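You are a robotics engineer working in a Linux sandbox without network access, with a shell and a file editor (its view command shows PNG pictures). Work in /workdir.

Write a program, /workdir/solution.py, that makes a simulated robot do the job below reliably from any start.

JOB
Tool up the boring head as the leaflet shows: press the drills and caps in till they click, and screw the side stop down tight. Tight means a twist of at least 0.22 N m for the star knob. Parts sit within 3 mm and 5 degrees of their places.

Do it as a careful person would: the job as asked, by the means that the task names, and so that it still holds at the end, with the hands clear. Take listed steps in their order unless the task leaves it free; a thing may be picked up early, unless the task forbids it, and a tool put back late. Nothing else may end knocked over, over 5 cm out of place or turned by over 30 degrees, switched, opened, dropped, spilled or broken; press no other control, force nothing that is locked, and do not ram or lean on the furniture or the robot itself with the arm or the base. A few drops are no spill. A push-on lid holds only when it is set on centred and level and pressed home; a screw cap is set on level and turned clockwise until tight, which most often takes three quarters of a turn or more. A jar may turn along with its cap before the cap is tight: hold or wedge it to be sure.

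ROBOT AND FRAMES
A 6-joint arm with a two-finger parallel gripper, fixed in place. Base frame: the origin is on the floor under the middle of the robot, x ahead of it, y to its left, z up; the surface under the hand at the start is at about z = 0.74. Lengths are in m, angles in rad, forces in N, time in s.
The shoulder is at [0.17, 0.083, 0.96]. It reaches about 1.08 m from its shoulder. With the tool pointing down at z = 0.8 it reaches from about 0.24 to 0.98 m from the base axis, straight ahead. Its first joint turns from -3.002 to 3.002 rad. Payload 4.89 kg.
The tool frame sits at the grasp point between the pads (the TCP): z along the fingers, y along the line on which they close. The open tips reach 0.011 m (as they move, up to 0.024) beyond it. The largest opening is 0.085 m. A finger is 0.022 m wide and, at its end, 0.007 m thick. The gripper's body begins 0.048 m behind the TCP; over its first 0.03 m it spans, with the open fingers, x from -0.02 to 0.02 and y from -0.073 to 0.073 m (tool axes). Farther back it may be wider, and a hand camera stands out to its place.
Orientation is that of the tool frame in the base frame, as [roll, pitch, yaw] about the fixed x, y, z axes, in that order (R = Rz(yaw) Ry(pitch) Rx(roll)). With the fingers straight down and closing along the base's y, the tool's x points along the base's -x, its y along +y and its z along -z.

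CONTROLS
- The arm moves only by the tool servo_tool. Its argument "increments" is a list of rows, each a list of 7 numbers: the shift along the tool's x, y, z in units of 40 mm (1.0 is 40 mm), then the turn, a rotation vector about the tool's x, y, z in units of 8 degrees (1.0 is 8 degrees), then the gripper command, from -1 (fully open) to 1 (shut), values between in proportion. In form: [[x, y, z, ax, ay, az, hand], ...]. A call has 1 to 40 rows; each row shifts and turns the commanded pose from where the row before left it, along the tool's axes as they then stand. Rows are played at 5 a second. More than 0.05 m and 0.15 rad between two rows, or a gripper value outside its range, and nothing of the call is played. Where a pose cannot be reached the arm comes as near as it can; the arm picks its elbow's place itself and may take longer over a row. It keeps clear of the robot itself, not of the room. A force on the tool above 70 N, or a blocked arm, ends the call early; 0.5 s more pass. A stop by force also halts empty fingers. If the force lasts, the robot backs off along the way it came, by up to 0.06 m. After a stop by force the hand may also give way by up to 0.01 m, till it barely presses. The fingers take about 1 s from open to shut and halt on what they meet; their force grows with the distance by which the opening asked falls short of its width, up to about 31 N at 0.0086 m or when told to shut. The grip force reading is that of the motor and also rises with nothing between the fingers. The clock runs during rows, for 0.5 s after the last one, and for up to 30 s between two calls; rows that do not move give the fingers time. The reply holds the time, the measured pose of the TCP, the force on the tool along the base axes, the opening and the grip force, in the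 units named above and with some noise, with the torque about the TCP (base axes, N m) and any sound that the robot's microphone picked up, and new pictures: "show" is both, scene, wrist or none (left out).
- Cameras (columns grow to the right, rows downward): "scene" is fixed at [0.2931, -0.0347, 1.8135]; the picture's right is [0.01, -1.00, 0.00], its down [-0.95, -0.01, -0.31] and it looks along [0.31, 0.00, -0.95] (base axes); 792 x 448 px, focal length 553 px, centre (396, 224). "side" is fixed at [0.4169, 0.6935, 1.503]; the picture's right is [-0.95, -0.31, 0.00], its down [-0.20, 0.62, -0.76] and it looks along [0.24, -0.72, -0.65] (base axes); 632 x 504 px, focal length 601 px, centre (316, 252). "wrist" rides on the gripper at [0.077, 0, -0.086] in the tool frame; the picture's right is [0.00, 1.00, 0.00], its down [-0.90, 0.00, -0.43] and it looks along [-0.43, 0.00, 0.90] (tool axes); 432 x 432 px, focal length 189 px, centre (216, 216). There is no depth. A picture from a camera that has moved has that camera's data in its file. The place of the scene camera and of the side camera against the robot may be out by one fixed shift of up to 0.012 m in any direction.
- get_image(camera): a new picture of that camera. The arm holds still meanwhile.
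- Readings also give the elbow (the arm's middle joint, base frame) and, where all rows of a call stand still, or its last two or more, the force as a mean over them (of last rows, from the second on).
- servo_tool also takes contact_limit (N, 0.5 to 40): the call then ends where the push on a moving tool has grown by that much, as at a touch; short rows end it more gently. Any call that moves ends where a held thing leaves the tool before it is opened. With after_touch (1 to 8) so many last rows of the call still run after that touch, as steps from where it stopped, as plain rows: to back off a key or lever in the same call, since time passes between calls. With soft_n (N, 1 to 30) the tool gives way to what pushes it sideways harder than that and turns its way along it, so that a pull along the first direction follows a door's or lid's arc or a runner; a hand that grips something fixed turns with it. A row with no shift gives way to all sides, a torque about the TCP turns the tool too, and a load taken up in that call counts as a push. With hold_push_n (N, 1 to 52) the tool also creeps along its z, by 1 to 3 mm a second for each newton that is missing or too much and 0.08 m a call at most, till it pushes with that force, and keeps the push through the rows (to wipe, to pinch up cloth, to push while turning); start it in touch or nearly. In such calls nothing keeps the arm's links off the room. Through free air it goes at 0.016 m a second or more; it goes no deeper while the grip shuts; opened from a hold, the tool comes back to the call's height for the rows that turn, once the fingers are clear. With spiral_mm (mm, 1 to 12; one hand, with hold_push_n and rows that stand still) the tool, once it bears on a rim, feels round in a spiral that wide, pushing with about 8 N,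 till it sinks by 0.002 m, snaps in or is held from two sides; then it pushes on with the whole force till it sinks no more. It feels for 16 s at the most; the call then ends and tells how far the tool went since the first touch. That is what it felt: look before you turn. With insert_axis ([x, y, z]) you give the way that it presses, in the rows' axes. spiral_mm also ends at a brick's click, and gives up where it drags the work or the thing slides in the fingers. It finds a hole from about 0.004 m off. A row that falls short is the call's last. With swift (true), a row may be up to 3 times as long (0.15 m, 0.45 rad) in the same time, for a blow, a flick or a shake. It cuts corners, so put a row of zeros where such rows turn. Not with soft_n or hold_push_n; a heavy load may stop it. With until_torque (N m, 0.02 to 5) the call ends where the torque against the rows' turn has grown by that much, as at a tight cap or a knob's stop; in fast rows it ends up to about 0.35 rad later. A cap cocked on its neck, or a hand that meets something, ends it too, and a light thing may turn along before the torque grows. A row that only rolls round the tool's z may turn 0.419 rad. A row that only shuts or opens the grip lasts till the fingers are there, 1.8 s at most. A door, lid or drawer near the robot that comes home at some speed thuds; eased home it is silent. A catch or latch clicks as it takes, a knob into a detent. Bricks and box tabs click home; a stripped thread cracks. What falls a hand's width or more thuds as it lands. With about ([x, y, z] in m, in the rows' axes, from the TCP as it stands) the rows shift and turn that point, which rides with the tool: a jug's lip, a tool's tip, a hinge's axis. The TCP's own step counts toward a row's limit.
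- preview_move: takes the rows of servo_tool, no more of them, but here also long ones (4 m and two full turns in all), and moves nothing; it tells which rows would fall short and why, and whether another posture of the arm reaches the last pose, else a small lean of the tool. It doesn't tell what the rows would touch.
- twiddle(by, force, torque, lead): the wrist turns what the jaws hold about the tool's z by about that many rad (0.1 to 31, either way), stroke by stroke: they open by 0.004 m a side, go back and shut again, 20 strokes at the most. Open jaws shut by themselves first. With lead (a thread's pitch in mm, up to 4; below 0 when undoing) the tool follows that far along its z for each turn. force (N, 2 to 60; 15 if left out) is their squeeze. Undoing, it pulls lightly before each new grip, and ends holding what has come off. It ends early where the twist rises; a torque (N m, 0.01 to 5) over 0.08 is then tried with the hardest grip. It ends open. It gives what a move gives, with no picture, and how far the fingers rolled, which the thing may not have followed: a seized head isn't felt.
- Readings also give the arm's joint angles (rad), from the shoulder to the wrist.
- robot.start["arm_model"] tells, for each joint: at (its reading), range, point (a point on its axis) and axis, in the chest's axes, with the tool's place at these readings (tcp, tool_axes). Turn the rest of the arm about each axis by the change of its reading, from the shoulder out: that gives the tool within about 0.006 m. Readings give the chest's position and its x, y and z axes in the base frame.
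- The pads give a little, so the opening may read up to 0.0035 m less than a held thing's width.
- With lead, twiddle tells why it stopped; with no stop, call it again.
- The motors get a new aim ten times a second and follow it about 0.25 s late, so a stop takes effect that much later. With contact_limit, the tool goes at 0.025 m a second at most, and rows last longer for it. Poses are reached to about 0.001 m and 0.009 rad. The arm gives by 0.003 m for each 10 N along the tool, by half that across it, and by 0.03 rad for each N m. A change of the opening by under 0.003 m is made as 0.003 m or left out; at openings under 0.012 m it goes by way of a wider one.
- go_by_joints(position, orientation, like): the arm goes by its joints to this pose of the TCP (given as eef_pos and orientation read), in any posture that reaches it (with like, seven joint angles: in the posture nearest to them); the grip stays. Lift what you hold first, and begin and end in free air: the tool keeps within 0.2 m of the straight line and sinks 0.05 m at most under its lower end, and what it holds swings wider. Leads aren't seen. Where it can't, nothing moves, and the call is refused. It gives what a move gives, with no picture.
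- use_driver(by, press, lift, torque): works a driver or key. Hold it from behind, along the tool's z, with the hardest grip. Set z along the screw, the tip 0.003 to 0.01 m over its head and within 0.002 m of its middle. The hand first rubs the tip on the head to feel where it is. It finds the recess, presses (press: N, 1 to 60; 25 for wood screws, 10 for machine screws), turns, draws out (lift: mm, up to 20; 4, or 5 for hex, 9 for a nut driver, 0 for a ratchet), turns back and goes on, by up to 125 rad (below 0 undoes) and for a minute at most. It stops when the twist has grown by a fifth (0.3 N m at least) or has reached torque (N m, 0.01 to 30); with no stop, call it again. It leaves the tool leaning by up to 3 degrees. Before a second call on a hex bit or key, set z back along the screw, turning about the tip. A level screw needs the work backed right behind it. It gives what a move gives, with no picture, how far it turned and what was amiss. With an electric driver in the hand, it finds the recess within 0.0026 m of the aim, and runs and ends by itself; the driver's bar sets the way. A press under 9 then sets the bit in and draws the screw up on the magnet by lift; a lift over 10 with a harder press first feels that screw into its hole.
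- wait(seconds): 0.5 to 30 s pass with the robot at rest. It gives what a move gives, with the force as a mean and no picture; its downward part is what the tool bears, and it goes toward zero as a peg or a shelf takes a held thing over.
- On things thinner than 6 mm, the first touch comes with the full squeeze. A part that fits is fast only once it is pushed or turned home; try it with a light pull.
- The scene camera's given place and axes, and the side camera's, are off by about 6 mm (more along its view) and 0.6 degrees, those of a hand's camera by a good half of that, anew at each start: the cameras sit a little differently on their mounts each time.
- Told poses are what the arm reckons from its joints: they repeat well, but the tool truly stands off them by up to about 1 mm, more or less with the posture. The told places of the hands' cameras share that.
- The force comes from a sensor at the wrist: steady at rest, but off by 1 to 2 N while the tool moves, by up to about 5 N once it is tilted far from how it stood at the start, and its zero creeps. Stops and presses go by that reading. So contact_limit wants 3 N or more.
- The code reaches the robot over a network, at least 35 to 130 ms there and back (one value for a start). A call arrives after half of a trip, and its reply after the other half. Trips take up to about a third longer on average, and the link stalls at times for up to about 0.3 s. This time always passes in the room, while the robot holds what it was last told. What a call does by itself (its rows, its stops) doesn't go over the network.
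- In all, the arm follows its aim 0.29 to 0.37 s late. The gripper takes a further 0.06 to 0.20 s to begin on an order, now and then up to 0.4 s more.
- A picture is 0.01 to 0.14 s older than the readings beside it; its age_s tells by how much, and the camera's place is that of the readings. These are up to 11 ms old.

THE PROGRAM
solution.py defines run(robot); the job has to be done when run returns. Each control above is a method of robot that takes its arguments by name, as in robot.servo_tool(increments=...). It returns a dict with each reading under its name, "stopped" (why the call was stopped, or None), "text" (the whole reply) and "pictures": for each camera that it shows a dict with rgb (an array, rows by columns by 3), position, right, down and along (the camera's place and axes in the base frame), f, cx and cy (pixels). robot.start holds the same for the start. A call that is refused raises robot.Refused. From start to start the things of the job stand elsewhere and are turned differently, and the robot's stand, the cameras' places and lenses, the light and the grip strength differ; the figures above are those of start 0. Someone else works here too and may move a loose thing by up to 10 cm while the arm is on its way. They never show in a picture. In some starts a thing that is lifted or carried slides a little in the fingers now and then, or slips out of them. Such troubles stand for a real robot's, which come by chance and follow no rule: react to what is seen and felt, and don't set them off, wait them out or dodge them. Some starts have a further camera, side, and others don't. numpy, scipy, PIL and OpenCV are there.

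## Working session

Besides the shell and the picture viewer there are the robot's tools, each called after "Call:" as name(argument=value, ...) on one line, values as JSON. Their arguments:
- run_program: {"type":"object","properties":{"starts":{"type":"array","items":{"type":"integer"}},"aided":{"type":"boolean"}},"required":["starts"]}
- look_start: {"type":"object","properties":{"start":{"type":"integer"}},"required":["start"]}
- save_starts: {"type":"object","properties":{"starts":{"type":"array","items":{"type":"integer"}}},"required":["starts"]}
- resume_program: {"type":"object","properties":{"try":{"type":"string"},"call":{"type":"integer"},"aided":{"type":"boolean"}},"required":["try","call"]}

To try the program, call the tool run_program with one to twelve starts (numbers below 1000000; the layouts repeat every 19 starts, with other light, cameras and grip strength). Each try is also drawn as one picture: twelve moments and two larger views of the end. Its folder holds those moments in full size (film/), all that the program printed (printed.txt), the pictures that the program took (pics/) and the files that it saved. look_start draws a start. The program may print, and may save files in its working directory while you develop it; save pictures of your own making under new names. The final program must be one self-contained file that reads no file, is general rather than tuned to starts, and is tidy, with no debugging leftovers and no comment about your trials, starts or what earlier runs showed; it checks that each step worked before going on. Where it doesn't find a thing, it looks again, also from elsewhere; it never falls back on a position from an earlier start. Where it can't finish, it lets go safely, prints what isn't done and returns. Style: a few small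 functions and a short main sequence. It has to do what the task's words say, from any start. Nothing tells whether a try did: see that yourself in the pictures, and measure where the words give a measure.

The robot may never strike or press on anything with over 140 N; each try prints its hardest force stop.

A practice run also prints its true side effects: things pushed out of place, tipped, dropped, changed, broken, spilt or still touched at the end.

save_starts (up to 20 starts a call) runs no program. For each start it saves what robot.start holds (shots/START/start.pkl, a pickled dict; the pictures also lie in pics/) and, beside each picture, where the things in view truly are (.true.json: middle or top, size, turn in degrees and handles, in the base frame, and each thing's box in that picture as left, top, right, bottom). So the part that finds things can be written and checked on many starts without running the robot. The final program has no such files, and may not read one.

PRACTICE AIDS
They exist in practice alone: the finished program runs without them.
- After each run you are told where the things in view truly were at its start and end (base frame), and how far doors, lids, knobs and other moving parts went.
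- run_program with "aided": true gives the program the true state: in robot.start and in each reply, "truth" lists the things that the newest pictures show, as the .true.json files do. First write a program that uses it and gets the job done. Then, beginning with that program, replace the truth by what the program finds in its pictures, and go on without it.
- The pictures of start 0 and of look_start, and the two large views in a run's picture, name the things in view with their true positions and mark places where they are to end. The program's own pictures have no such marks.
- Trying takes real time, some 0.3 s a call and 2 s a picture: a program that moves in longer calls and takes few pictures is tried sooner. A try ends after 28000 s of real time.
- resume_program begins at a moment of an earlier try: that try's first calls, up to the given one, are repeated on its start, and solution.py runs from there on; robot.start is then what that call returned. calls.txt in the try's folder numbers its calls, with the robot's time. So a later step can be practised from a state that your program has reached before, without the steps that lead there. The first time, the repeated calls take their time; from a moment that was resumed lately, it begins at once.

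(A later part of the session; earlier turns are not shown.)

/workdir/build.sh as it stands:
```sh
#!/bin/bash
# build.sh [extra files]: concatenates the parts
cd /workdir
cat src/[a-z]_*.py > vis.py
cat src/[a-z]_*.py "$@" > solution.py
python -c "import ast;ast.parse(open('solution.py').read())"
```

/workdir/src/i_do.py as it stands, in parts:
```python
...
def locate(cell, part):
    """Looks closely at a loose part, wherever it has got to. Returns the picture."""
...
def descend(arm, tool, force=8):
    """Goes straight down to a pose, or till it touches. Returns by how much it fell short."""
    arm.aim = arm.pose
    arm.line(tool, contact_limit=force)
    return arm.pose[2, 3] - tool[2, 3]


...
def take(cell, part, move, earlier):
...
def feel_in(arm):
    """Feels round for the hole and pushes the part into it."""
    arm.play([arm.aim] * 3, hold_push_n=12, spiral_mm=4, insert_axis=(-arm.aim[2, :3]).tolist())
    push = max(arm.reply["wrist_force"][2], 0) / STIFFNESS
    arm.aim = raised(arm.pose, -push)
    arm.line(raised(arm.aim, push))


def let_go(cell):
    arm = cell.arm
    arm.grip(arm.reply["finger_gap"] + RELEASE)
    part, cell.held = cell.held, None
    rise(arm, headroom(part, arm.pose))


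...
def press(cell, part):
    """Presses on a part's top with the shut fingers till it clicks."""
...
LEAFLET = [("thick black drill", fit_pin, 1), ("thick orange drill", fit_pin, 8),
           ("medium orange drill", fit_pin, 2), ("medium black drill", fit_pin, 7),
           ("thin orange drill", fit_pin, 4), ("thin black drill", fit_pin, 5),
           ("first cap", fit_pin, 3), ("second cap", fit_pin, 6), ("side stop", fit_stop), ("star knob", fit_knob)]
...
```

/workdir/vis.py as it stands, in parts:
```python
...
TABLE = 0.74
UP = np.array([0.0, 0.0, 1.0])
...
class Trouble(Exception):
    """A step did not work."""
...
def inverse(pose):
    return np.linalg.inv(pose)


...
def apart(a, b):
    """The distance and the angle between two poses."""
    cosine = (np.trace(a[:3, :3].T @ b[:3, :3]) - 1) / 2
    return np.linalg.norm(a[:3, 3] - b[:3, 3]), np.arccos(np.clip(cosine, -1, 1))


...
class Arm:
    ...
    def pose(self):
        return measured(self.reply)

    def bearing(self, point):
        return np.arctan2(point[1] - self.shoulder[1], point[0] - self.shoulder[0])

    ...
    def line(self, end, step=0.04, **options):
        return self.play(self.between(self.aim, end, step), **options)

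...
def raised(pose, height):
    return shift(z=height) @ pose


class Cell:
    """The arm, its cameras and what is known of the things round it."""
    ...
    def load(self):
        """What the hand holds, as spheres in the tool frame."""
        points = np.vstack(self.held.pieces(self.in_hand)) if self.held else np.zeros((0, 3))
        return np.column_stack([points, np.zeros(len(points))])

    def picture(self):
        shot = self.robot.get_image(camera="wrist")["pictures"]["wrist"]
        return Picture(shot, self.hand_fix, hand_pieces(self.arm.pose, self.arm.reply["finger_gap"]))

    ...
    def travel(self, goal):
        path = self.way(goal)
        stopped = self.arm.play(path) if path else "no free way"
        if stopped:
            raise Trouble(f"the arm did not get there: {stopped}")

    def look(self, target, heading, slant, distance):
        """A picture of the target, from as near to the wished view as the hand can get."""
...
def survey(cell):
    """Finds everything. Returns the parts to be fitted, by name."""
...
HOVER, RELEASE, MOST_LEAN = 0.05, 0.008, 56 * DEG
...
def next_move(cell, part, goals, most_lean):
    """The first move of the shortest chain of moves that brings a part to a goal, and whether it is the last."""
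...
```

```bash
cd /workdir && cat src/i_*.py dev.py dbg.py
```

```text
# ---------------------------------------------------------------- taking parts and setting them down

STIFFNESS = 2500


def on_bench(part):
    return part.pose is not None and np.vstack(part.pieces())[:, 2].min() < TABLE + 0.004


def distance(a, b):
    return np.linalg.norm((a - b)[:2])


def by_hole(stop, pictures, views):
    """The stop's outline is nearly square: its hole tells which way it faces, and exactly where it is."""
    options = []
    for k in range(4):
        pose = fit(stop, moved(stop, stop.pose, 0, 0, k * np.pi / 2), views, 0.002)[1]
        score, offset = hole_offset(pictures, apply(pose, BLOCK * UP), 0.0043)
        options.append((score, shift(*offset / 2) @ pose))
    return max(options, key=first)[1]


def refit(cell, part, pictures):
    """Fits a part anew to pictures that show it. Returns how well it fits."""
    views = [(picture, masked(picture, part.paint, cell.others(part))) for picture in pictures]
    score, part.pose = fit(part, part.pose, views, 0.002)
    if part.shape is STOP and upright(part.pose):
        part.pose = by_hole(part, pictures, views)
    return score


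def locate(cell, part):
    """Looks closely at a loose part, wherever it has got to. Returns the picture."""
    for attempt in range(5):
        if part.pose is None:
            seek(cell, part)
        if not on_bench(part):
            return None
        expected = part.middle()
        picture = cell.look(expected, cell.arm.bearing(expected) + 0.8 * attempt, 0, 0.17)
        found = search(part, [picture], cell.others(part), lambda place: distance(place, expected) < 0.15)
        part.pose = max(((score - 2 * distance(part.middle(pose), expected), pose) for score, pose in found if score > 0.6),
                        key=first, default=(0, None))[1]
        if part.pose is not None and distance(part.middle(), expected) < 0.025:
            refit(cell, part, [picture])
            return picture
    raise Trouble(f"the {part.name} could not be made out")


def still_there(cell, part, earlier):
    """A last look before the fingers go down."""
    picture = cell.picture()
    if not earlier:
        return likeness(part, part.pose, [(picture, masked(picture, part.paint, []))], 0.005)(part.pose) > 0.2
    score, pose = fit(part, part.pose, [(picture, masked(picture, part.paint, cell.others(part)))], 0.002)
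    if score < 0.45 or distance(part.middle(pose), part.middle()) > 0.006:
        return False
    refit(cell, part, [earlier, picture])
    return True


def headroom(part, tool):
    """How far the hand has to rise for its fingertips to be above a part."""
    return np.clip(np.vstack(part.pieces())[:, 2].max() + 0.036 - tool[2, 3], 0.04, HOVER + 0.03)


def descend(arm, tool, force=8):
    """Goes straight down to a pose, or till it touches. Returns by how much it fell short."""
    arm.aim = arm.pose
    arm.line(tool, contact_limit=force)
    return arm.pose[2, 3] - tool[2, 3]


def rise(arm, height):
    arm.line(raised(arm.aim, height))
    arm.aim = arm.pose


def take(cell, part, move, earlier):
    arm, tool = cell.arm, part.pose @ move.grip
    arm.gap = move.opening
    cell.travel(raised(tool, headroom(part, tool)))
    if not still_there(cell, part, earlier):
        if not earlier:
            part.pose = None
        raise Trouble(f"the {part.name} is not where it was")
    if descend(arm, part.pose @ move.grip) > 0.002:
        raise Trouble(f"the fingers met something beside the {part.name}")
    gap = arm.grip(0)
    if gap < 0.006:
        raise Trouble(f"the fingers missed the {part.name}")
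    cell.held, cell.in_hand = part, inverse(arm.pose) @ part.pose
    rise(arm, 0.035)


def feel_in(arm):
    """Feels round for the hole and pushes the part into it."""
    arm.play([arm.aim] * 3, hold_push_n=12, spiral_mm=4, insert_axis=(-arm.aim[2, :3]).tolist())
    push = max(arm.reply["wrist_force"][2], 0) / STIFFNESS
    arm.aim = raised(arm.pose, -push)
    arm.line(raised(arm.aim, push))


def let_go(cell):
    arm = cell.arm
    arm.grip(arm.reply["finger_gap"] + RELEASE)
    part, cell.held = cell.held, None
    rise(arm, headroom(part, arm.pose))


def bring(cell, part, goals, most_lean=MOST_LEAN):
    """Takes a part to one of the goals, regripping it on the way if need be. It is still held at the end."""
    arm = cell.arm
    for _ in range(6):
        earlier = locate(cell, part)
        move, last = next_move(cell, part, goals, most_lean)
        take(cell, part, move, earlier)
        tool = move.goal @ move.grip
        cell.travel(raised(tool, HOVER))
        cell.picture()
        if arm.reply["finger_gap"] < 0.004:
            raise Trouble(f"the {part.name} slipped out")
        slot = next((slot for slot in cell.slots if apart(slot, move.goal)[0] < 0.008), None)
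        if descend(arm, raised(tool, -0.002 if last else 0)) > 0.006 and (last or slot is not None):
            feel_in(arm)
            if arm.pose[2, 3] - tool[2, 3] > 0.005:
                raise Trouble(f"the {part.name} did not go in")
        part.pose = move.goal if slot is None else slot
        if last:
            return
        let_go(cell)
    raise Trouble(f"the {part.name} could not be got hold of")


def press(cell, part):
    """Presses on a part's top with the shut fingers till it clicks."""
    arm, blocks = cell.arm, cell.blocks(part)
    top = apply(part.pose, np.vstack(part.shape)[:, 2].max() * UP)
    tool = min(spins(shift(*top + tip_reach(0) * UP) @ hand(0)),
               key=lambda pose: strain(arm, pose, 0, blocks) + 0.1 * apart(pose, arm.aim)[1])
    arm.grip(0)
    cell.travel(raised(tool, 0.015))
    for force in (20, 40):
        descend(arm, raised(tool, -0.025), force)
        arm.line(raised(tool, 0.015))
        if "snap" in str(arm.sounds):
            return
    raise Trouble(f"the {part.name} did not click")


def fit_pin(cell, part, chuck):
    cell.arm.sounds.clear()
    bring(cell, part, spins(cell.head.pose @ shift(*BORES[chuck - 1] - SHANK * UP)))
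    let_go(cell)
    if "snap" not in str(cell.arm.sounds):
        press(cell, part)


def fit_stop(cell, part):
    bring(cell, part, [cell.head.pose @ shift(*STUD)])
    let_go(cell)


def fit_knob(cell, part):
    arm = cell.arm
    bring(cell, part, spins(cell.head.pose @ shift(*STUD[:2], STUD_TOP - 0.003)), most_lean=DEG)
    for _ in range(5):
        arm.note(cell.robot.twiddle(by=31, force=15, torque=0.3, lead=1.25))
        if "twist" in arm.reply["text"]:
            break
    arm.aim, arm.gap, cell.held = arm.pose, arm.reply["finger_gap"], None
    rise(arm, HOVER)


LEAFLET = [("thick black drill", fit_pin, 1), ("thick orange drill", fit_pin, 8),
           ("medium orange drill", fit_pin, 2), ("medium black drill", fit_pin, 7),
           ("thin orange drill", fit_pin, 4), ("thin black drill", fit_pin, 5),
           ("first cap", fit_pin, 3), ("second cap", fit_pin, 6), ("side stop", fit_stop), ("star knob", fit_knob)]


def run(robot):
    cell = Cell(robot)
    parts = survey(cell)
    for name, step, *where in LEAFLET:
        step(cell, parts[name], *where)


# ================= dev logging =================
import time as _time, pickle as _pickle, traceback as _tb
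np.set_printoptions(precision=4, suppress=True, linewidth=200)
_S = {"cell": None, "log": []}
def _mm(v): return np.round(np.asarray(v) * 1e3, 1).tolist()
def _truth(reply, cell):
    if not cell or not cell.held or "truth" not in reply: return ""
    part = cell.held; tool = measured(reply) if "eef_pos" in reply else cell.arm.pose
    want = part.middle(tool @ cell.in_hand)
    T = [t for t in reply["truth"] if t["name"].split()[-2:] == part.name.split()[-2:] and t["name"][:5] == part.name[:5] or (part.name[-3:] == "cap" == t["name"][-3:])]
    if not T: return " T:none"
    t = min(T, key=lambda t: np.linalg.norm(t["centre"] - want))
    return f" T:inhand err tool{_mm((t['centre'] - want) @ tool[:3, :3])} tilt {t['tilt']} yaw {t['yaw']}"
class _Spy:
    def __init__(self, robot): self._r = robot; self.start = robot.start; self.Refused = robot.Refused; self.n = 0
    def __getattr__(self, name):
        f = getattr(self._r, name)
        def call(**k):
            self.n += 1; cell = _S["cell"]
            r = f(**k); o = {a: b for a, b in k.items() if a not in ("increments", "insert_axis")}
            if name == "get_image":
                _S["log"].append((self.n, k["camera"], r["pictures"][k["camera"]], cell.arm.pose, cell.arm.reply["finger_gap"], cell.hand_fix, cell.scene_fix, cell.held and (cell.held.name, cell.in_hand), [(t.name, t.pose) for t in cell.things], r.get("truth")))
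                print(f"  {self.n} pic {k['camera']}{_truth(r, cell)}")
            else:
                e = inverse(cell.arm.aim) @ measured(r)
                print(f"  {self.n} {name[:5]} n={len(k.get('increments', []))} {o or ''} t={r['time']:.0f} p={np.round(r['eef_pos'], 4).tolist()} err={_mm(np.array(r['eef_pos']) - cell.arm.aim[:3, 3])} a={apart(e, np.eye(4))[1]:.3f} gap={r['finger_gap']*1e3:.1f} F={np.round(r['wrist_force']).astype(int).tolist()} {(r['stopped'] or '').replace('stopped in ','').replace('the force on the tool changed by as much as was asked; the commanded pose now lies on the row','TOUCH').replace(chr(39)+'s line, as far along as the tool got','')} {r.get('heard') or ''}{_truth(r, cell)}")
                if name != "servo_tool" or "spiral_mm" in k or "out of reach" in r["text"]: print("      TEXT", r["text"][:900].replace("\n", " | "))
            return r
        return call
def _wrap(name):
    f = globals()[name]
    def g(*a, **k):
        t0 = _time.process_time(); nm = next((x.name for x in a if isinstance(x, Thing)), "")
        print(f"> {name} {nm}")
        try: out = f(*a, **k)
        except Trouble as e: print(f"< {name} TROUBLE {e}"); raise
        part = next((x for x in a if isinstance(x, Thing)), None)
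        if name == "next_move": print(f"< last={out[1]} leans {lean_of(part.pose @ out[0].grip) / DEG:.0f} {lean_of(out[0].goal @ out[0].grip) / DEG:.0f} width {out[0].width*1e3:.1f} open {out[0].opening*1e3:.1f} goal {out[0].goal[:3, 3]} cpu {_time.process_time() - t0:.1f}")
        elif name in ("locate", "refit", "still_there", "seek", "sight"): print(f"< {name} {out if isinstance(out, (bool, float, np.bool_)) else ''} {None if part.pose is None else part.middle()}")
        elif name == "survey": print("< survey", a[0].head.pose[:3, 3], yaw_of(a[0].head.pose) / DEG, [(t.name, None if t.pose is None else _mm(apply(inverse(a[0].head.pose), t.middle())[:2])) for t in a[0].things])
        return out
    globals()[name] = g
for _n in [n for n in ("survey", "locate", "next_move", "still_there", "refit", "take", "feel_in", "let_go", "press", "seek", "bring", "recover", "check_hand", "tighten", "inspect") if n in globals()]: _wrap(_n)
_init = Cell.__init__
def _init2(self, robot): _init(self, robot); _S["cell"] = self
Cell.__init__ = _init2
_run = run
def run(robot):
    import io, contextlib, sys
    buf = io.StringIO()
    with contextlib.redirect_stdout(buf):
        try: _run(_Spy(robot))
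        except Exception: print("EXC", _tb.format_exc()[-1500:])
    open("dev.txt", "w").write(buf.getvalue())
    print("\n".join(l[:200] for l in buf.getvalue().split("\n") if l and l[0] not in " ><" or "TROUBLE" in l and l[:7] != "< bring")[-900:])
    _pickle.dump(_S["log"], open("log.pkl", "wb"))
from vis import *
import pickle, mont, sys
np.set_printoptions(precision=4, suppress=True, linewidth=200)
def load(run):
    return {l[0]:l for l in pickle.load(open(f'runs/{run}/log.pkl','rb'))}
def pic(l):
    n,cam,shot,tool,gap,hf,sf,held,things,truth=l
    return Picture(shot,hf,hand_pieces(tool,gap)) if cam=='wrist' else Picture(shot,sf)
def mk(name,pose=None):
    if 'drill' in name: return Thing(name,drill(SIZES[name.split()[0]]),name.split()[1],pose,24,1,2)
    if 'cap' in name: return Thing(name,CAP,'white',pose,24,1,rests=[lying(CAP,turn(y=np.pi/2))])
    return {'head':Thing(name,HEAD,'paper',pose),'leaflet':Thing(name,tent(.193,.42,.265),'paper',pose),'set-up card':Thing(name,tent(.143,.36,.179),'paper',pose),'rack':Thing(name,RACK,'brown',pose),'side stop':Thing(name,STOP,'red',pose),'star knob':Thing(name,KNOB,'black',pose,10,1)}[name]
def things(l):
    out=[mk(n,p) for n,p in l[8] if p is not None]
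    if l[7]:
        for t in out:
            if t.name==l[7][0]: t.pose=l[3]@l[7][1]
    return out
def panel(l,name,half=0.05,size=300,pose=None):
    p=pic(l); th=next(t for t in things(l) if t.name==name) if pose is None else mk(name,pose)
    cam,aff=p.window(np.array([th.middle()]),half,size)
    w=lambda a,f=cv2.INTER_CUBIC: cv2.warpAffine(a,aff,(size,size),flags=f|cv2.WARP_INVERSE_MAP)
    im=cv2.convertScaleAbs(w(l[2]['rgb'][:,:,::-1].copy()),alpha=1.3)
    ev=cv2.cvtColor(((w(masked(p,th.paint,[]),cv2.INTER_LINEAR)+1)*127).astype(np.uint8),cv2.COLOR_GRAY2BGR)
    for pc in th.pieces():
        c,_=cv2.findContours(cam.cover([pc]),cv2.RETR_LIST,cv2.CHAIN_APPROX_NONE); cv2.drawContours(ev,c,-1,(0,0,255),1)
    return [im,ev]
if __name__=='__main__':
    L=load(sys.argv[1]); ims=[];lab=[]
    for a in sys.argv[2:]:
        n,name=a.split(':'); ims+=panel(L[int(n)],name); lab+=[n,name]
    mont.mont(ims,'v/a.png',6,1.0,lab)
```

```bash
cd /workdir && ls runs && ls runs/011_start5 && sed -n 1,75p runs/011_start5/dev.txt | cut -c1-220 && tail -22 runs/011_start5/dev.txt | cut -c1-700
```

```text
002_start1
003_start0
004_start0
005_start0
006_start0
007_start15
007_start9
008_start15
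009_start0
009_start1
009_start11
009_start13
009_start15
009_start16
009_start17
009_start2
009_start3
009_start5
009_start6
009_start8
010_start5
011_start5
calls.txt
dev.txt
film
film.png
log.pkl
pics
printed.txt
solution.py
> survey 
  1 servo n=10  t=3 p=[0.4318, 0.4051, 1.0797] err=[-0.8, 0.6, -0.3] a=0.002 gap=85.3 F=[0, 0, 0]  
  2 pic scene
  3 servo n=16  t=9 p=[0.7999, 0.0185, 0.868] err=[0.2, -0.3, -0.5] a=0.002 gap=85.3 F=[0, 0, 0]  
  4 pic wrist
  5 servo n=13  t=12 p=[0.7772, 0.0881, 0.8686] err=[-0.0, -0.0, 0.1] a=0.004 gap=85.3 F=[0, 0, 0]  
  6 pic wrist
  7 servo n=14  t=16 p=[0.76, 0.0183, 0.8588] err=[0.1, -0.5, -0.1] a=0.005 gap=85.3 F=[0, 1, 0]  
  8 pic wrist
  9 servo n=14  t=20 p=[0.7775, -0.0712, 0.8684] err=[0.3, -0.6, -0.1] a=0.001 gap=85.3 F=[0, 1, 0]  
  10 pic wrist
  11 servo n=13  t=23 p=[0.7745, -0.0612, 0.8593] err=[-0.6, 0.0, -0.3] a=0.003 gap=85.3 F=[0, 0, 0]  
  12 pic wrist
  13 servo n=11  t=30 p=[0.7787, 0.3068, 0.8472] err=[0.0, -0.0, -0.5] a=0.004 gap=85.3 F=[0, 0, 0]  
  14 pic wrist
  15 servo n=10  t=33 p=[0.7794, 0.3276, 0.8468] err=[0.7, -0.8, -0.9] a=0.005 gap=85.3 F=[0, 0, 0]  
  16 pic wrist
  17 servo n=22  t=38 p=[0.7771, -0.3318, 0.8477] err=[-1.6, -0.7, 0.0] a=0.004 gap=85.3 F=[0, 0, 0]  
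  18 pic wrist
  19 servo n=10  t=41 p=[0.7773, -0.3098, 0.847] err=[-1.4, -0.3, -0.7] a=0.006 gap=85.3 F=[0, 0, -1]  
  20 pic wrist
< survey [0.7752 0.0282 0.7406] -0.033815553163382826 [('head', [0.0, -27.5]), ('leaflet', [248.5, -255.0]), ('set-up card', [216.5, 246.4]), ('rack', [24.9, 287.1]), ('rack', [25.1, -342.9]), ('side stop', [-101.0, -45.
> bring thick black drill
> locate thick black drill
< locate  [0.8002 0.2943 0.786 ]
> next_move thick black drill
< last=True leans 0 0 width 18.8 open 34.8 goal [0.7753 0.1402 0.8016] cpu 0.1
> take thick black drill
  21 servo n=21  t=46 p=[0.8007, 0.2937, 0.8604] err=[0.5, -0.6, -0.6] a=0.007 gap=34.9 F=[0, 0, 0]  
> still_there thick black drill
  22 pic wrist
< still_there True [0.8002 0.2943 0.786 ]
  23 servo n=2 {'contact_limit': 8} t=50 p=[0.8005, 0.2938, 0.7893] err=[0.3, -0.5, 0.3] a=0.004 gap=34.9 F=[0, 0, 0]  
  24 servo n=1  t=52 p=[0.8005, 0.2939, 0.7891] err=[0.3, -0.4, 0.1] a=0.002 gap=18.7 F=[0, 1, 0]  
  25 servo n=1  t=53 p=[0.8001, 0.2934, 0.8234] err=[-0.1, -0.9, -0.6] a=0.004 gap=18.7 F=[0, 0, -1]   T:inhand err tool[-0.3, -0.1, 0.3] tilt 0 yaw -90.0
  26 servo n=11  t=56 p=[0.776, 0.141, 0.8944] err=[0.7, 0.8, 0.8] a=0.005 gap=18.7 F=[-1, 0, -1]   T:inhand err tool[0.1, -0.5, 0.3] tilt 0 yaw -90.0
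  27 pic wrist T:inhand err tool[0.1, -0.5, 0.3] tilt 0 yaw -90.0
  28 servo n=2 {'contact_limit': 8} t=59 p=[0.7753, 0.14, 0.8444] err=[0.0, -0.2, 2.8] a=0.006 gap=18.7 F=[0, 0, 0] row 2: TOUCH  T:inhand err tool[0.3, -0.2, 0.3] tilt 0 yaw -90.0
> let_go 
  29 servo n=1  t=60 p=[0.7753, 0.14, 0.8444] err=[0.0, 0.0, 0.0] a=0.000 gap=26.6 F=[0, 0, 0]   T:inhand err tool[0.3, -0.2, 0.3] tilt 0 yaw -90.0
  30 servo n=2  t=61 p=[0.7753, 0.1401, 0.9155] err=[0.0, 0.1, -0.1] a=0.000 gap=26.6 F=[0, 0, 0]  
> press thick black drill
  31 servo n=1  t=63 p=[0.7754, 0.1401, 0.9156] err=[0.1, 0.0, 0.1] a=0.000 gap=0.0 F=[0, 0, -1]  
  32 servo n=2  t=64 p=[0.7752, 0.1402, 0.9182] err=[-0.1, 0.0, -0.4] a=0.005 gap=0.0 F=[0, 1, 0]  
  33 servo n=1 {'contact_limit': 20} t=66 p=[0.7752, 0.14, 0.9024] err=[-0.1, -0.2, 23.8] a=0.008 gap=0.0 F=[-1, 1, 3] row 1: TOUCH snap
  34 servo n=1  t=67 p=[0.7754, 0.1403, 0.9176] err=[0.1, 0.1, -1.0] a=0.006 gap=0.0 F=[0, 0, -1]  
> bring thick orange drill
> locate thick orange drill
< locate  [ 0.8001 -0.2937  0.786 ]
> next_move thick orange drill
< last=True leans 0 0 width 19.0 open 35.0 goal [ 0.7751 -0.0838  0.8016] cpu 0.1
> take thick orange drill
  35 servo n=20  t=72 p=[0.8, -0.2945, 0.8611] err=[-0.1, -0.8, 0.1] a=0.011 gap=34.9 F=[0, 0, 0]  
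> still_there thick orange drill
  36 pic wrist
< still_there True [ 0.8001 -0.2937  0.786 ]
  37 servo n=2 {'contact_limit': 8} t=76 p=[0.8004, -0.2931, 0.7898] err=[0.3, 0.6, 0.8] a=0.003 gap=34.9 F=[0, 0, 0]  
  38 servo n=1  t=77 p=[0.8002, -0.2934, 0.7898] err=[0.1, 0.3, 0.8] a=0.006 gap=18.7 F=[-1, 0, 0]  
  39 servo n=1  t=78 p=[0.8001, -0.2932, 0.8241] err=[-0.0, 0.5, 0.1] a=0.009 gap=18.7 F=[0, 0, -2]   T:inhand err tool[0.4, 0.3, 0.3] tilt 0 yaw -90.0
  40 servo n=19  t=83 p=[0.7754, -0.0828, 0.8929] err=[0.3, 1.0, -0.7] a=0.006 gap=18.7 F=[0, 0, -1]   T:inhand err tool[-0.2, 0.0, 0.1] tilt 0 yaw -165.0
  41 pic wrist T:inhand err tool[-0.2, 0.0, 0.1] tilt 0 yaw -165.0
  42 servo n=2 {'contact_limit': 8} t=86 p=[0.7754, -0.0838, 0.8451] err=[0.3, 0.0, 3.5] a=0.006 gap=18.7 F=[0, 1, 0] row 2: TOUCH  T:inhand err tool[-0.2, 0.0, 0.3] tilt 0 yaw -165.0
> let_go 
  43 servo n=1  t=87 p=[0.7754, -0.0838, 0.8451] err=[0.0, 0.0, 0.0] a=0.000 gap=26.6 F=[0, 0, 0]   T:inhand err tool[-0.2, 0.0, 0.3] tilt 0 yaw -165.0
  44 servo n=2  t=88 p=[0.7753, -0.0844, 0.9153] err=[-0.1, -0.6, -0.3] a=0.002 gap=26.6 F=[0, 0, -1]  
> press thick orange drill
  45 servo n=1  t=90 p=[0.7753, -0.0843, 0.9153] err=[0.0, 0.1, 0.0] a=0.002 gap=0.0 F=[0, 0, -1]  
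  46 servo n=2  t=91 p=[0.7755, -0.0844, 0.9188] err=[0.4, -0.6, 0.2] a=0.011 gap=0.0 F=[0, 0, -1]  
  47 servo n=2 {'contact_limit': 20} t=93 p=[0.7763, -0.0841, 0.9027] err=[1.2, -0.3, 24.1] a=0.007 gap=0.0 F=[0, 0, 0] row 2: TOUCH snap
  48 servo n=1  t=94 p=[0.7734, -0.0835, 0.9183] err=[-1.7, 0.3, -0.3] a=0.009 gap=0.0 F=[0, 0, -1]  
> bring medium orange drill
> locate medium orange drill
< locate  [ 0.8002 -0.2517  0.786 ]
> next_move medium orange drill
< last=True leans 0 0 width 18.8 open 34.8 goal [0.7753 0.1082 0.8016] cpu 0.1
> next_move star knob
< last=True leans 0 0 width 36.3 open 52.3 goal [ 0.7751 -0.1458  0.8286] cpu 0.1
> take star knob
  171 servo n=3  t=324 p=[0.6276, -0.2552, 0.8184] err=[0.3, -1.0, -0.3] a=0.005 gap=51.8 F=[1, 0, 0]  
> still_there star knob
  172 pic wrist
> refit star knob
< refit 0.8997795333385107 [ 0.6263 -0.2528  0.756 ]
< still_there True [ 0.6263 -0.2528  0.756 ]
  173 servo n=1 {'contact_limit': 8} t=327 p=[0.628, -0.2542, 0.7788] err=[0.7, -0.2, 0.1] a=0.005 gap=51.8 F=[0, 0, 0]  
  174 servo n=1  t=329 p=[0.6279, -0.2541, 0.7788] err=[0.6, -0.1, 0.1] a=0.005 gap=36.0 F=[0, 1, 0]  
  175 servo n=1  t=330 p=[0.6275, -0.2539, 0.8134] err=[0.2, 0.1, -0.3] a=0.005 gap=36.0 F=[1, 0, -1]   T:inhand err tool[-0.9, 0.8, -0.4] tilt 1 yaw -158.0
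  176 servo n=19  t=334 p=[0.7746, -0.1449, 0.9169] err=[0.6, 0.2, -0.3] a=0.006 gap=36.0 F=[0, 0, -1]   T:inhand err tool[-1.1, 0.4, 0.1] tilt 1 yaw 93.0
  177 pic wrist T:inhand err tool[-0.5, 1.3, 0.1] tilt 1 yaw 93.0
  178 servo n=2 {'contact_limit': 8} t=337 p=[0.774, -0.1453, 0.8654] err=[0.0, -0.2, 0.2] a=0.008 gap=36.0 F=[0, 0, 0]   T:inhand err tool[-1.4, 1.1, -0.4] tilt 1 yaw 93.0
  179 twidd n=0 {'by': 31, 'force': 15, 'torque': 0.3, 'lead': 1.25} t=404 p=[0.7758, -0.1469, 0.8634] err=[1.8, -1.8, -1.8] a=0.868 gap=54.0 F=[0, 1, 0]   T:inhand err tool[-3.2, -3.3, 4.6] tilt 0 yaw -136.0
      TEXT time: 403.7 | eef_pos: [0.7758, -0.1469, 0.8634] | orientation: [3.129, 0.007, 0.126] | wrist_force: [0.3, 0.9, 0.0] | mean force: [0.57, 0.53, -0.02] | moment: [-0.15, 0.06, 0.0] | finger_gap: 0.054 | grip_force: 0.1 | joint angles: [-0.382, 0.693, 0.0, 1.36, 2.053, 1.585, 2.634] | elbow: [0.314, -0.0949, 1.287] | chest position: [0.0001, -0.0001, 0.96] | chest axes: [[1.0, 0.0, 0.0], [0.0, 1.0, 0.0], [0.0, 0.0, 1.0]] | fingers rolled: 16.581 | strokes: 6
  180 twidd n=0 {'by': 31, 'force': 15, 'torque': 0.3, 'lead': 1.25} t=473 p=[0.7747, -0.145, 0.861] err=[0.7, 0.1, -4.2] a=0.860 gap=54.0 F=[0, 0, 0]   T:inhand err tool[-0.7, 1.0, 5.2] tilt 0 yaw 43.0
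      TEXT time: 473.3 | eef_pos: [0.7747, -0.145, 0.861] | orientation: [3.129, 0.003, 0.134] | wrist_force: [0.2, 0.2, 0.1] | mean force: [0.56, 0.18, 0.13] | moment: [-0.05, 0.04, -0.02] | finger_gap: 0.054 | grip_force: 0.0 | joint angles: [-0.38, 0.691, 0.0, 1.37, 2.063, 1.583, 2.627] | elbow: [0.314, -0.0938, 1.2871] | chest position: [0.0001, -0.0001, 0.96] | chest axes: [[1.0, 0.0, 0.0], [0.0, 1.0, 0.0], [0.0, 0.0, 1.0]] | fingers rolled: 15.708 | strokes: 6
  181 twidd n=0 {'by': 31, 'force': 15, 'torque': 0.3, 'lead': 1.25} t=514 p=[0.7744, -0.1458, 0.8595] err=[0.4, -0.7, -5.7] a=0.163 gap=54.0 F=[0, 0, 0] the twist at the wrist rose to the torque asked for  T:inhand err tool[-2.1, 1.1, 4.7] tilt 0 yaw 39.0
      TEXT time: 514.2 | eef_pos: [0.7744, -0.1458, 0.8595] | orientation: [3.141, 0.009, 1.157] | wrist_force: [0.3, 0.3, -0.4] | mean force: [0.2, 0.37, -0.34] | moment: [-0.06, 0.06, -0.03] | finger_gap: 0.054 | grip_force: 0.0 | joint angles: [-0.384, 0.695, 0.0, 1.368, 2.061, 1.58, 1.602] | elbow: [0.315, -0.0949, 1.287] | chest position: [0.0001, -0.0001, 0.96] | chest axes: [[1.0, 0.0, 0.0], [0.0, 1.0, 0.0], [0.0, 0.0, 1.0]] | fingers rolled: 5.253 | strokes: 4 | stopped: the twist at the wrist rose to the torque asked for
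  182 servo n=2  t=515 p=[0.7747, -0.1459, 0.9093] err=[0.3, -0.1, -0.2] a=0.000 gap=54.0 F=[0, 0, 0]  
```

```bash
cd /workdir && python - <<'E'
import json,glob
t=json.load(open(glob.glob('shots/0/pics/*scene*.true.json')[0]))
for x in (t if isinstance(t,list) else t.get('things',t)): print(x)
E
cat runs/011_start5/printed.txt | tail -30 | cut -c1-400
```

```text
{'name': 'side stop', 'centre': [0.539, -0.009, 0.754], 'size': [0.046, 0.044, 0.028], 'yaw': -24.0, 'tilt': 0, 'foot_top_z': [0.74, 0.768], 'box': [363, 259, 393, 291]}
{'name': 'thick black drill', 'centre': [0.75, 0.244, 0.786], 'size': [0.019, 0.019, 0.078], 'yaw': -90.0, 'tilt': 0, 'foot_top_z': [0.747, 0.825], 'box': [246, 156, 261, 176]}
{'name': 'medium orange drill', 'centre': [0.75, -0.302, 0.786], 'size': [0.019, 0.019, 0.078], 'yaw': -90.0, 'tilt': 0, 'foot_top_z': [0.747, 0.825], 'box': [517, 161, 531, 179]}
{'name': 'blanking cap', 'centre': [0.764, 0.153, 0.75], 'size': [0.02, 0.02, 0.032], 'yaw': 39.0, 'tilt': 90, 'foot_top_z': [0.738, 0.762], 'box': [295, 161, 311, 174]}
{'name': 'thin orange drill', 'centre': [0.75, 0.202, 0.786], 'size': [0.019, 0.019, 0.078], 'yaw': -90.0, 'tilt': 0, 'foot_top_z': [0.747, 0.825], 'box': [270, 159, 282, 176]}
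{'name': 'thin black drill', 'centre': [0.75, -0.386, 0.786], 'size': [0.019, 0.019, 0.078], 'yaw': -90.0, 'tilt': 0, 'foot_top_z': [0.747, 0.825], 'box': [558, 162, 573, 179]}
{'name': 'blanking cap', 'centre': [0.611, -0.071, 0.75], 'size': [0.02, 0.02, 0.032], 'yaw': 56.0, 'tilt': 90, 'foot_top_z': [0.74, 0.76], 'box': [402, 234, 419, 248]}
{'name': 'medium black drill', 'centre': [0.75, 0.328, 0.786], 'size': [0.019, 0.019, 0.078], 'yaw': -90.0, 'tilt': 0, 'foot_top_z': [0.747, 0.825], 'box': [204, 157, 220, 176]}
{'name': 'thick orange drill', 'centre': [0.75, -0.344, 0.786], 'size': [0.019, 0.019, 0.078], 'yaw': -90.0, 'tilt': 0, 'foot_top_z': [0.747, 0.825], 'box': [537, 159, 554, 179]}
{'name': 'star knob', 'centre': [0.574, -0.139, 0.756], 'size': [0.038, 0.036, 0.032], 'yaw': 132.0, 'tilt': 0, 'foot_top_z': [0.74, 0.772], 'box': [436, 247, 456, 267]}
```

```bash
cd /workdir && python - <<'E'
import re
s=open('src/i_do.py').read()
old=s[s.index("def bring(cell"):s.index("def press(cell")]
new='''def put(cell, goal, home=False):
    """Carries the held part to a pose and lowers it till it rests there; home: on the head."""
    arm, part = cell.arm, cell.held
    tool = goal @ inverse(cell.in_hand)
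    cell.travel(raised(tool, HOVER))
    cell.picture()
    if arm.reply["finger_gap"] < 0.004:
        raise Trouble(f"the {part.name} slipped out")
    slot = next((slot for slot in cell.slots if apart(slot, goal)[0] < 0.008), None)
    if descend(arm, raised(tool, -0.002 if home else 0)) > 0.006 and (home or slot is not None):
        feel_in(arm)
        if arm.pose[2, 3] - tool[2, 3] > 0.005:
            raise Trouble(f"the {part.name} did not go in")
    part.pose = goal if slot is None else slot


def bring(cell, part, goals, most_lean=MOST_LEAN):
    """Takes a part to one of the goals, regripping it on the way if need be. It is still held at the end."""
    for _ in range(6):
        earlier = locate(cell, part)
        move, last = next_move(cell, part, goals, most_lean)
        take(cell, part, move, earlier)
        put(cell, move.goal, last)
        if last:
            return
        let_go(cell)
    raise Trouble(f"the {part.name} could not be got hold of")


def recover(cell):
    """Gets the hand free and empty after a step that went wrong."""
    arm, part = cell.arm, cell.held
    arm.aim = arm.pose
    arm.line(raised(arm.aim, 0.03), contact_limit=15)
    if part and arm.reply["finger_gap"] > 0.004:
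        try:
            put(cell, part.pose)
        except Trouble:
            part.pose = None
        let_go(cell)
    elif part:
        part.pose = cell.held = None
        cell.look(arm.pose[:3, 3] * [1, 1, 0] + TABLE * UP, arm.bearing(arm.pose[:3, 3]), 0, 0.24)


'''
s=s.replace(old,new)
old=s[s.index("def run(robot)"):]
new='''def persist(cell, step, *arguments):
    for _ in range(3):
        try:
            return step(cell, *arguments)
        except Trouble as trouble:
            print(f"Trying again: {trouble}.")
            recover(cell)
    raise Trouble("three tries failed")


def run(robot):
    cell = Cell(robot)
    parts = survey(cell)
    for name, step, *where in LEAFLET[:-1]:
        try:
            persist(cell, step, parts[name], *where)
        except Trouble as trouble:
            print("SKIPPED", name, trouble)
'''
s=s.replace(old,new)
open('src/i_do.py','w').write(s)
E
./build.sh dev.py
```

```text
(no output)
```

Call:
run_program(starts=[0,1,2,3,6,9,11,16], aided=true)

```text
start 0: the program ran to its end; ended at 334 s after 173 calls; force stops 0; side effects: none; picture: runs/012_start0/film.png
truly, at the start (base frame, m): side stop middle [0.539, -0.009, 0.754], turned -24.0 degrees; thick black drill middle [0.75, 0.244, 0.786], turned -90.0 degrees; medium orange drill middle [0.75, -0.302, 0.786], turned -90.0 degrees; blanking cap middle [0.764, 0.153, 0.75], turned 39.0 degrees; thin orange drill middle [0.75, 0.202, 0.786], turned -90.0 degrees; thin black drill middle [0.75, -0.386, 0.786], turned -90.0 degrees; blanking cap middle [0.611, -0.071, 0.75], turned 56.0 degrees; medium black drill middle [0.75, 0.328, 0.786], turned -90.0 degrees; thick orange drill middle [0.75, -0.344, 0.786], turned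 -90.0 degrees; star knob middle [0.574, -0.139, 0.756], turned 132.0 degrees
truly, at the end (base frame, m): side stop middle [0.725, -0.189, 0.812], turned -90.0 degrees; thick black drill middle [0.725, 0.09, 0.84], turned -91.0 degrees; medium orange drill middle [0.725, 0.058, 0.84], turned 3.0 degrees; blanking cap middle [0.725, 0.026, 0.817], turned -155.0 degrees; thin orange drill middle [0.725, -0.006, 0.84], turned -90.0 degrees; thin black drill middle [0.725, -0.038, 0.84], turned -91.0 degrees; blanking cap middle [0.611, -0.071, 0.75], turned 56.0 degrees; medium black drill middle [0.725, -0.102, 0.84], turned -45.0 degrees; thick orange drill middle [0.725, -0.134, 0.84], turned -88.0 degrees; star knob middle [0.574, -0.139, 0.756], turned 132.0 degrees; leaflet middle [0.974, -0.254, 0.873], turned -105.0 degrees
< take TROUBLE the second cap is not where it was
Trying again: the second cap is not where it was.
< take TROUBLE the second cap is not where it was
Trying again: the second cap is not where it was.
< take TROUBLE the second cap is not where it was
Trying again: the second cap is not where it was.
SKIPPED second cap three tries failed

start 1: the program ran to its end; ended at 547 s after 289 calls; force stops 0; side effects: none; picture: runs/012_start1/film.png
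truly, at the start (base frame, m): side stop middle [0.725, 0.116, 0.754], turned 30.0 degrees; thick black drill middle [0.9, 0.294, 0.786], turned -90.0 degrees; medium orange drill middle [0.9, -0.252, 0.786], turned -90.0 degrees; blanking cap middle [0.984, 0.267, 0.75], turned -115.0 degrees; thin orange drill middle [0.9, 0.252, 0.786], turned -90.0 degrees; thin black drill middle [0.9, -0.336, 0.786], turned -90.0 degrees; blanking cap middle [0.978, -0.006, 0.75], turned -123.0 degrees; medium black drill middle [0.9, 0.378, 0.786], turned -90.0 degrees; thick orange drill middle [0.9, -0.294, 0.786], turned -90.0 degrees; star knob middle [0.791, -0.392, 0.756], turned 76.0 degrees
truly, at the end (base frame, m): side stop middle [0.875, -0.139, 0.812], turned -90.0 degrees; thick black drill middle [0.875, 0.14, 0.84], turned -90.0 degrees; medium orange drill middle [0.797, 0.113, 0.75], turned 8.0 degrees; blanking cap middle [0.875, 0.076, 0.817], turned -70.0 degrees; thin orange drill middle [0.875, 0.044, 0.84], turned -93.0 degrees; thin black drill middle [0.711, -0.017, 0.75], turned 65.0 degrees; blanking cap middle [0.769, -0.019, 0.75], turned -109.0 degrees; medium black drill middle [0.875, -0.052, 0.84], turned -14.0 degrees; thick orange drill middle [0.875, -0.084, 0.84], turned -89.0 degrees; star knob middle [0.791, -0.392, 0.756], turned 76.0 degrees; leaflet middle [1.173, -0.179, 0.873], turned -82.0 degrees
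SKIPPED medium orange drill three tries failed
Trying again: the arm did not get there: stopped in row 23: the held thing left the tool; the commanded pose is now the measured one.
< seek TROUBLE the thin black drill was not found
< locate TROUBLE the thin black drill was not found
Trying again: the thin black drill was not found.
< seek TROUBLE the thin black drill was not found
< locate TROUBLE the thin black drill was not found
Trying again: the thin black drill was not found.
SKIPPED thin black drill three tries failed
Trying again: the arm did not get there: stopped in row 23: the held thing left the tool; the commanded pose is now the measured one.
< take TROUBLE the second cap is not where it was
Trying again: the second cap is not where it was.
< take TROUBLE the second cap is not where it was
Trying again: the second cap is not where it was.
SKIPPED second cap three tries failed

start 2: the program ran to its end; ended at 306 s after 160 calls; force stops 0; side effects: none; picture: runs/012_start2/film.png
truly, at the start (base frame, m): side stop middle [0.646, 0.045, 0.754], turned -37.0 degrees; thick black drill middle [0.9, 0.294, 0.786], turned -90.0 degrees; medium orange drill middle [0.9, -0.252, 0.786], turned -90.0 degrees; blanking cap middle [0.783, 0.297, 0.75], turned 87.0 degrees; thin orange drill middle [0.9, 0.252, 0.786], turned -90.0 degrees; thin black drill middle [0.9, -0.336, 0.786], turned -90.0 degrees; blanking cap middle [0.819, -0.5, 0.75], turned -3.0 degrees; medium black drill middle [0.9, 0.378, 0.786], turned -90.0 degrees; thick orange drill middle [0.9, -0.294, 0.786], turned -90.0 degrees; star knob middle [0.99, -0.286, 0.756], turned 169.0 degrees
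truly, at the end (base frame, m): side stop middle [0.875, -0.139, 0.812], turned -90.0 degrees; thick black drill middle [0.875, 0.14, 0.84], turned 121.0 degrees; medium orange drill middle [0.875, 0.108, 0.84], turned -15.0 degrees; blanking cap middle [0.875, 0.076, 0.817], turned -28.0 degrees; thin orange drill middle [0.875, 0.044, 0.84], turned 150.0 degrees; thin black drill middle [0.875, 0.012, 0.84], turned -15.0 degrees; blanking cap middle [0.819, -0.5, 0.75], turned -3.0 degrees; medium black drill middle [0.875, -0.052, 0.84], turned 150.0 degrees; thick orange drill middle [0.875, -0.084, 0.84], turned -89.0 degrees; star knob middle [0.99, -0.286, 0.756], turned 169.0 degrees; leaflet middle [1.156, -0.189, 0.873], turned -91.0 degrees
< take TROUBLE the second cap is not where it was
Trying again: the second cap is not where it was.
< take TROUBLE the second cap is not where it was
Trying again: the second cap is not where it was.
< take TROUBLE the second cap is not where it was
Trying again: the second cap is not where it was.
SKIPPED second cap three tries failed

start 3: the program ran to its end; ended at 402 s after 209 calls; force stops 0; side effects: none; picture: runs/012_start3/film.png
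truly, at the start (base frame, m): side stop middle [0.73, 0.318, 0.754], turned -168.0 degrees; thick black drill middle [0.9, 0.394, 0.786], turned -90.0 degrees; medium orange drill middle [0.9, -0.152, 0.786], turned -90.0 degrees; blanking cap middle [0.72, 0.115, 0.75], turned -63.0 degrees; thin orange drill middle [0.9, 0.352, 0.786], turned -90.0 degrees; thin black drill middle [0.9, -0.236, 0.786], turned -90.0 degrees; blanking cap middle [1.0, -0.002, 0.75], turned -80.0 degrees; medium black drill middle [0.9, 0.478, 0.786], turned -90.0 degrees; thick orange drill middle [0.9, -0.194, 0.786], turned -90.0 degrees; star knob middle [1.013, -0.157, 0.756], turned 13.0 degrees
truly, at the end (base frame, m): side stop middle [0.875, -0.04, 0.812], turned -90.0 degrees; thick black drill middle [0.809, 0.195, 0.749], turned 10.0 degrees; medium orange drill middle [0.875, 0.208, 0.84], turned -90.0 degrees; blanking cap middle [0.72, 0.115, 0.75], turned -63.0 degrees; thin orange drill middle [0.875, 0.144, 0.84], turned -89.0 degrees; thin black drill middle [0.875, 0.112, 0.84], turned -15.0 degrees; blanking cap middle [1.0, -0.002, 0.75], turned -80.0 degrees; medium black drill middle [0.875, 0.048, 0.84], turned -31.0 degrees; thick orange drill middle [0.875, 0.016, 0.84], turned -89.0 degrees; star knob middle [1.013, -0.157, 0.756], turned 13.0 degrees; leaflet middle [1.169, -0.075, 0.873], turned -96.0 degrees
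nd
Trying again: the thick black drill was not found.
SKIPPED thick black drill three tries failed
< take TROUBLE the first cap is not where it was
Trying again: the first cap is not where it was.
< take TROUBLE the first cap is not where it was
Trying again: the first cap is not where it was.
< take TROUBLE the first cap is not where it was
Trying again: the first cap is not where it was.
SKIPPED first cap three tries failed
< take TROUBLE the second cap is not where it was
Trying again: the second cap is not where it was.
< take TROUBLE the second cap is not where it was
Trying again: the second cap is not where it was.
< take TROUBLE the second cap is not where it was
Trying again: the second cap is not where it was.
SKIPPED second cap three tries failed
Trying again: the arm did not get there: stopped in row 8: the held thing left the tool; the commanded pose is now the measured one.

start 6: the program ran to its end; ended at 446 s after 243 calls; force stops 0; side effects: none; picture: runs/012_start6/film.png
truly, at the start (base frame, m): side stop middle [0.72, 0.139, 0.754], turned -138.0 degrees; thick black drill middle [0.85, 0.294, 0.786], turned -90.0 degrees; medium orange drill middle [0.85, -0.252, 0.786], turned -90.0 degrees; blanking cap middle [0.948, 0.09, 0.75], turned -107.0 degrees; thin orange drill middle [0.85, 0.252, 0.786], turned -90.0 degrees; thin black drill middle [0.85, -0.336, 0.786], turned -90.0 degrees; blanking cap middle [0.689, -0.016, 0.75], turned -178.0 degrees; medium black drill middle [0.85, 0.378, 0.786], turned -90.0 degrees; thick orange drill middle [0.85, -0.294, 0.786], turned -90.0 degrees; star knob middle [0.772, 0.04, 0.756], turned 8.0 degrees
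truly, at the end (base frame, m): side stop middle [0.825, -0.139, 0.812], turned -90.0 degrees; thick black drill middle [0.825, 0.14, 0.84], turned -90.0 degrees; medium orange drill middle [0.825, 0.108, 0.84], turned -15.0 degrees; blanking cap middle [0.825, 0.076, 0.817], turned -64.0 degrees; thin orange drill middle [0.825, 0.044, 0.84], turned -90.0 degrees; thin black drill middle [0.85, -0.336, 0.786], turned -140.0 degrees; blanking cap middle [0.825, -0.02, 0.817], turned -76.0 degrees; medium black drill middle [0.825, -0.052, 0.84], turned -44.0 degrees; thick orange drill middle [0.825, -0.084, 0.84], turned -89.0 degrees; star knob middle [0.772, 0.04, 0.756], turned 8.0 degrees; leaflet middle [1.009, -0.174, 0.873], turned -97.0 degrees
Trying again: the arm did not get there: stopped in row 4: the held thing left the tool; the commanded pose is now the measured one.
< seek TROUBLE the thin black drill was not found
< locate TROUBLE the thin black drill was not found
Trying again: the thin black drill was not found.
< seek TROUBLE the thin black drill was not found
< locate TROUBLE the thin black drill was not found
Trying again: the thin black drill was not found.
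SKIPPED thin black drill three tries failed

start 9: the program ran to its end; ended at 391 s after 205 calls; force stops 1, the hardest at 78 N; side effects: none; picture: runs/012_start9/film.png
truly, at the start (base frame, m): side stop middle [1.032, 0.3, 0.754], turned -6.0 degrees; thick black drill middle [0.95, 0.244, 0.786], turned -90.0 degrees; medium orange drill middle [0.95, -0.302, 0.786], turned -90.0 degrees; blanking cap middle [0.801, 0.149, 0.75], turned 38.0 degrees; thin orange drill middle [0.95, 0.202, 0.786], turned -90.0 degrees; thin black drill middle [0.95, -0.386, 0.786], turned -90.0 degrees; blanking cap middle [0.841, -0.172, 0.75], turned 27.0 degrees; medium black drill middle [0.95, 0.328, 0.786], turned -90.0 degrees; thick orange drill middle [0.95, -0.344, 0.786], turned -90.0 degrees; star knob middle [0.87, -0.039, 0.756], turned -166.0 degrees
truly, at the end (base frame, m): side stop middle [0.925, -0.189, 0.812], turned -90.0 degrees; thick black drill middle [0.925, 0.09, 0.84], turned -90.0 degrees; medium orange drill middle [0.925, 0.058, 0.84], turned 42.0 degrees; blanking cap middle [0.801, 0.149, 0.75], turned 38.0 degrees; thin orange drill middle [0.925, -0.006, 0.84], turned -93.0 degrees; thin black drill middle [0.925, -0.038, 0.84], turned 45.0 degrees; blanking cap middle [0.841, -0.172, 0.75], turned 27.0 degrees; medium black drill middle [0.949, 0.328, 0.786], turned -105.0 degrees; thick orange drill middle [0.925, -0.134, 0.84], turned -87.0 degrees; star knob middle [0.87, -0.039, 0.756], turned -166.0 degrees; leaflet middle [1.158, -0.295, 0.873], turned -100.0 degrees
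g again: the first cap is not where it was.
< take TROUBLE the first cap is not where it was
Trying again: the first cap is not where it was.
SKIPPED first cap three tries failed
< take TROUBLE the second cap is not where it was
Trying again: the second cap is not where it was.
< take TROUBLE the second cap is not where it was
Trying again: the second cap is not where it was.
< take TROUBLE the second cap is not where it was
Trying again: the second cap is not where it was.
SKIPPED second cap three tries failed
< locate TROUBLE the arm did not get there: stopped in row 32: the force on the tool passed its limit at 78 N (the readings are from after the stop); the commanded pose is now the measured one
Trying again: the arm did not get there: stopped in row 32: the force on the tool passed its limit at 78 N (the readings are from after the stop); the commanded pose is now the measured one.

start 11: the program ran to its end; ended at 395 s after 197 calls; force stops 0; side effects: none; picture: runs/012_start11/film.png
truly, at the start (base frame, m): side stop middle [0.562, 0.024, 0.754], turned -7.0 degrees; thick black drill middle [0.8, 0.294, 0.786], turned -90.0 degrees; medium orange drill middle [0.8, -0.252, 0.786], turned -90.0 degrees; blanking cap middle [0.9, 0.42, 0.75], turned 152.0 degrees; thin orange drill middle [0.8, 0.252, 0.786], turned -90.0 degrees; thin black drill middle [0.8, -0.336, 0.786], turned -90.0 degrees; blanking cap middle [0.83, -0.208, 0.75], turned 82.0 degrees; medium black drill middle [0.8, 0.378, 0.786], turned -90.0 degrees; thick orange drill middle [0.8, -0.294, 0.786], turned -90.0 degrees; star knob middle [0.894, -0.245, 0.756], turned 87.0 degrees
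truly, at the end (base frame, m): side stop middle [0.775, -0.139, 0.812], turned -90.0 degrees; thick black drill middle [0.775, 0.14, 0.84], turned -90.0 degrees; medium orange drill middle [0.775, 0.108, 0.84], turned -16.0 degrees; blanking cap middle [0.775, 0.076, 0.817], turned -125.0 degrees; thin orange drill middle [0.775, 0.044, 0.84], turned -89.0 degrees; thin black drill middle [0.775, 0.012, 0.84], turned 1.0 degrees; blanking cap middle [0.775, -0.02, 0.817], turned -103.0 degrees; medium black drill middle [0.775, -0.052, 0.84], turned -60.0 degrees; thick orange drill middle [0.775, -0.084, 0.84], turned -91.0 degrees; star knob middle [0.894, -0.245, 0.756], turned 87.0 degrees; leaflet middle [1.048, -0.154, 0.873], turned -94.0 degrees
< take TROUBLE the second cap is not where it was
Trying again: the second cap is not where it was.

start 16: the program ran to its end; ended at 412 s after 189 calls; force stops 0; side effects: none; picture: runs/012_start16/film.png
truly, at the start (base frame, m): side stop middle [0.72, 0.3, 0.754], turned 149.0 degrees; thick black drill middle [0.9, 0.344, 0.786], turned -90.0 degrees; medium orange drill middle [0.9, -0.202, 0.786], turned -90.0 degrees; blanking cap middle [0.97, 0.085, 0.75], turned -123.0 degrees; thin orange drill middle [0.9, 0.302, 0.786], turned -90.0 degrees; thin black drill middle [0.9, -0.286, 0.786], turned -90.0 degrees; blanking cap middle [0.978, 0.004, 0.75], turned -155.0 degrees; medium black drill middle [0.9, 0.428, 0.786], turned -90.0 degrees; thick orange drill middle [0.9, -0.244, 0.786], turned -90.0 degrees; star knob middle [0.65, -0.134, 0.756], turned 113.0 degrees
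truly, at the end (base frame, m): side stop middle [0.875, -0.089, 0.812], turned -90.0 degrees; thick black drill middle [0.875, 0.19, 0.84], turned -90.0 degrees; medium orange drill middle [0.875, 0.158, 0.84], turned -165.0 degrees; blanking cap middle [1.031, -0.359, 0.75], turned -126.0 degrees; thin orange drill middle [0.875, 0.094, 0.84], turned -90.0 degrees; thin black drill middle [0.875, 0.062, 0.84], turned 179.0 degrees; blanking cap middle [0.875, 0.126, 0.817], turned 69.0 degrees; medium black drill middle [0.875, -0.002, 0.84], turned -30.0 degrees; thick orange drill middle [0.875, -0.034, 0.84], turned -150.0 degrees; star knob middle [0.65, -0.134, 0.756], turned 113.0 degrees; leaflet middle [1.154, -0.146, 0.873], turned -103.0 degrees
< take TROUBLE the second cap is not where it was
Trying again: the second cap is not where it was.
< next_move TROUBLE there is no way to grip the second cap
Trying again: there is no way to grip the second cap.
< next_move TROUBLE there is no way to grip the second cap
Trying again: there is no way to grip the second cap.
SKIPPED second cap three tries failed
```

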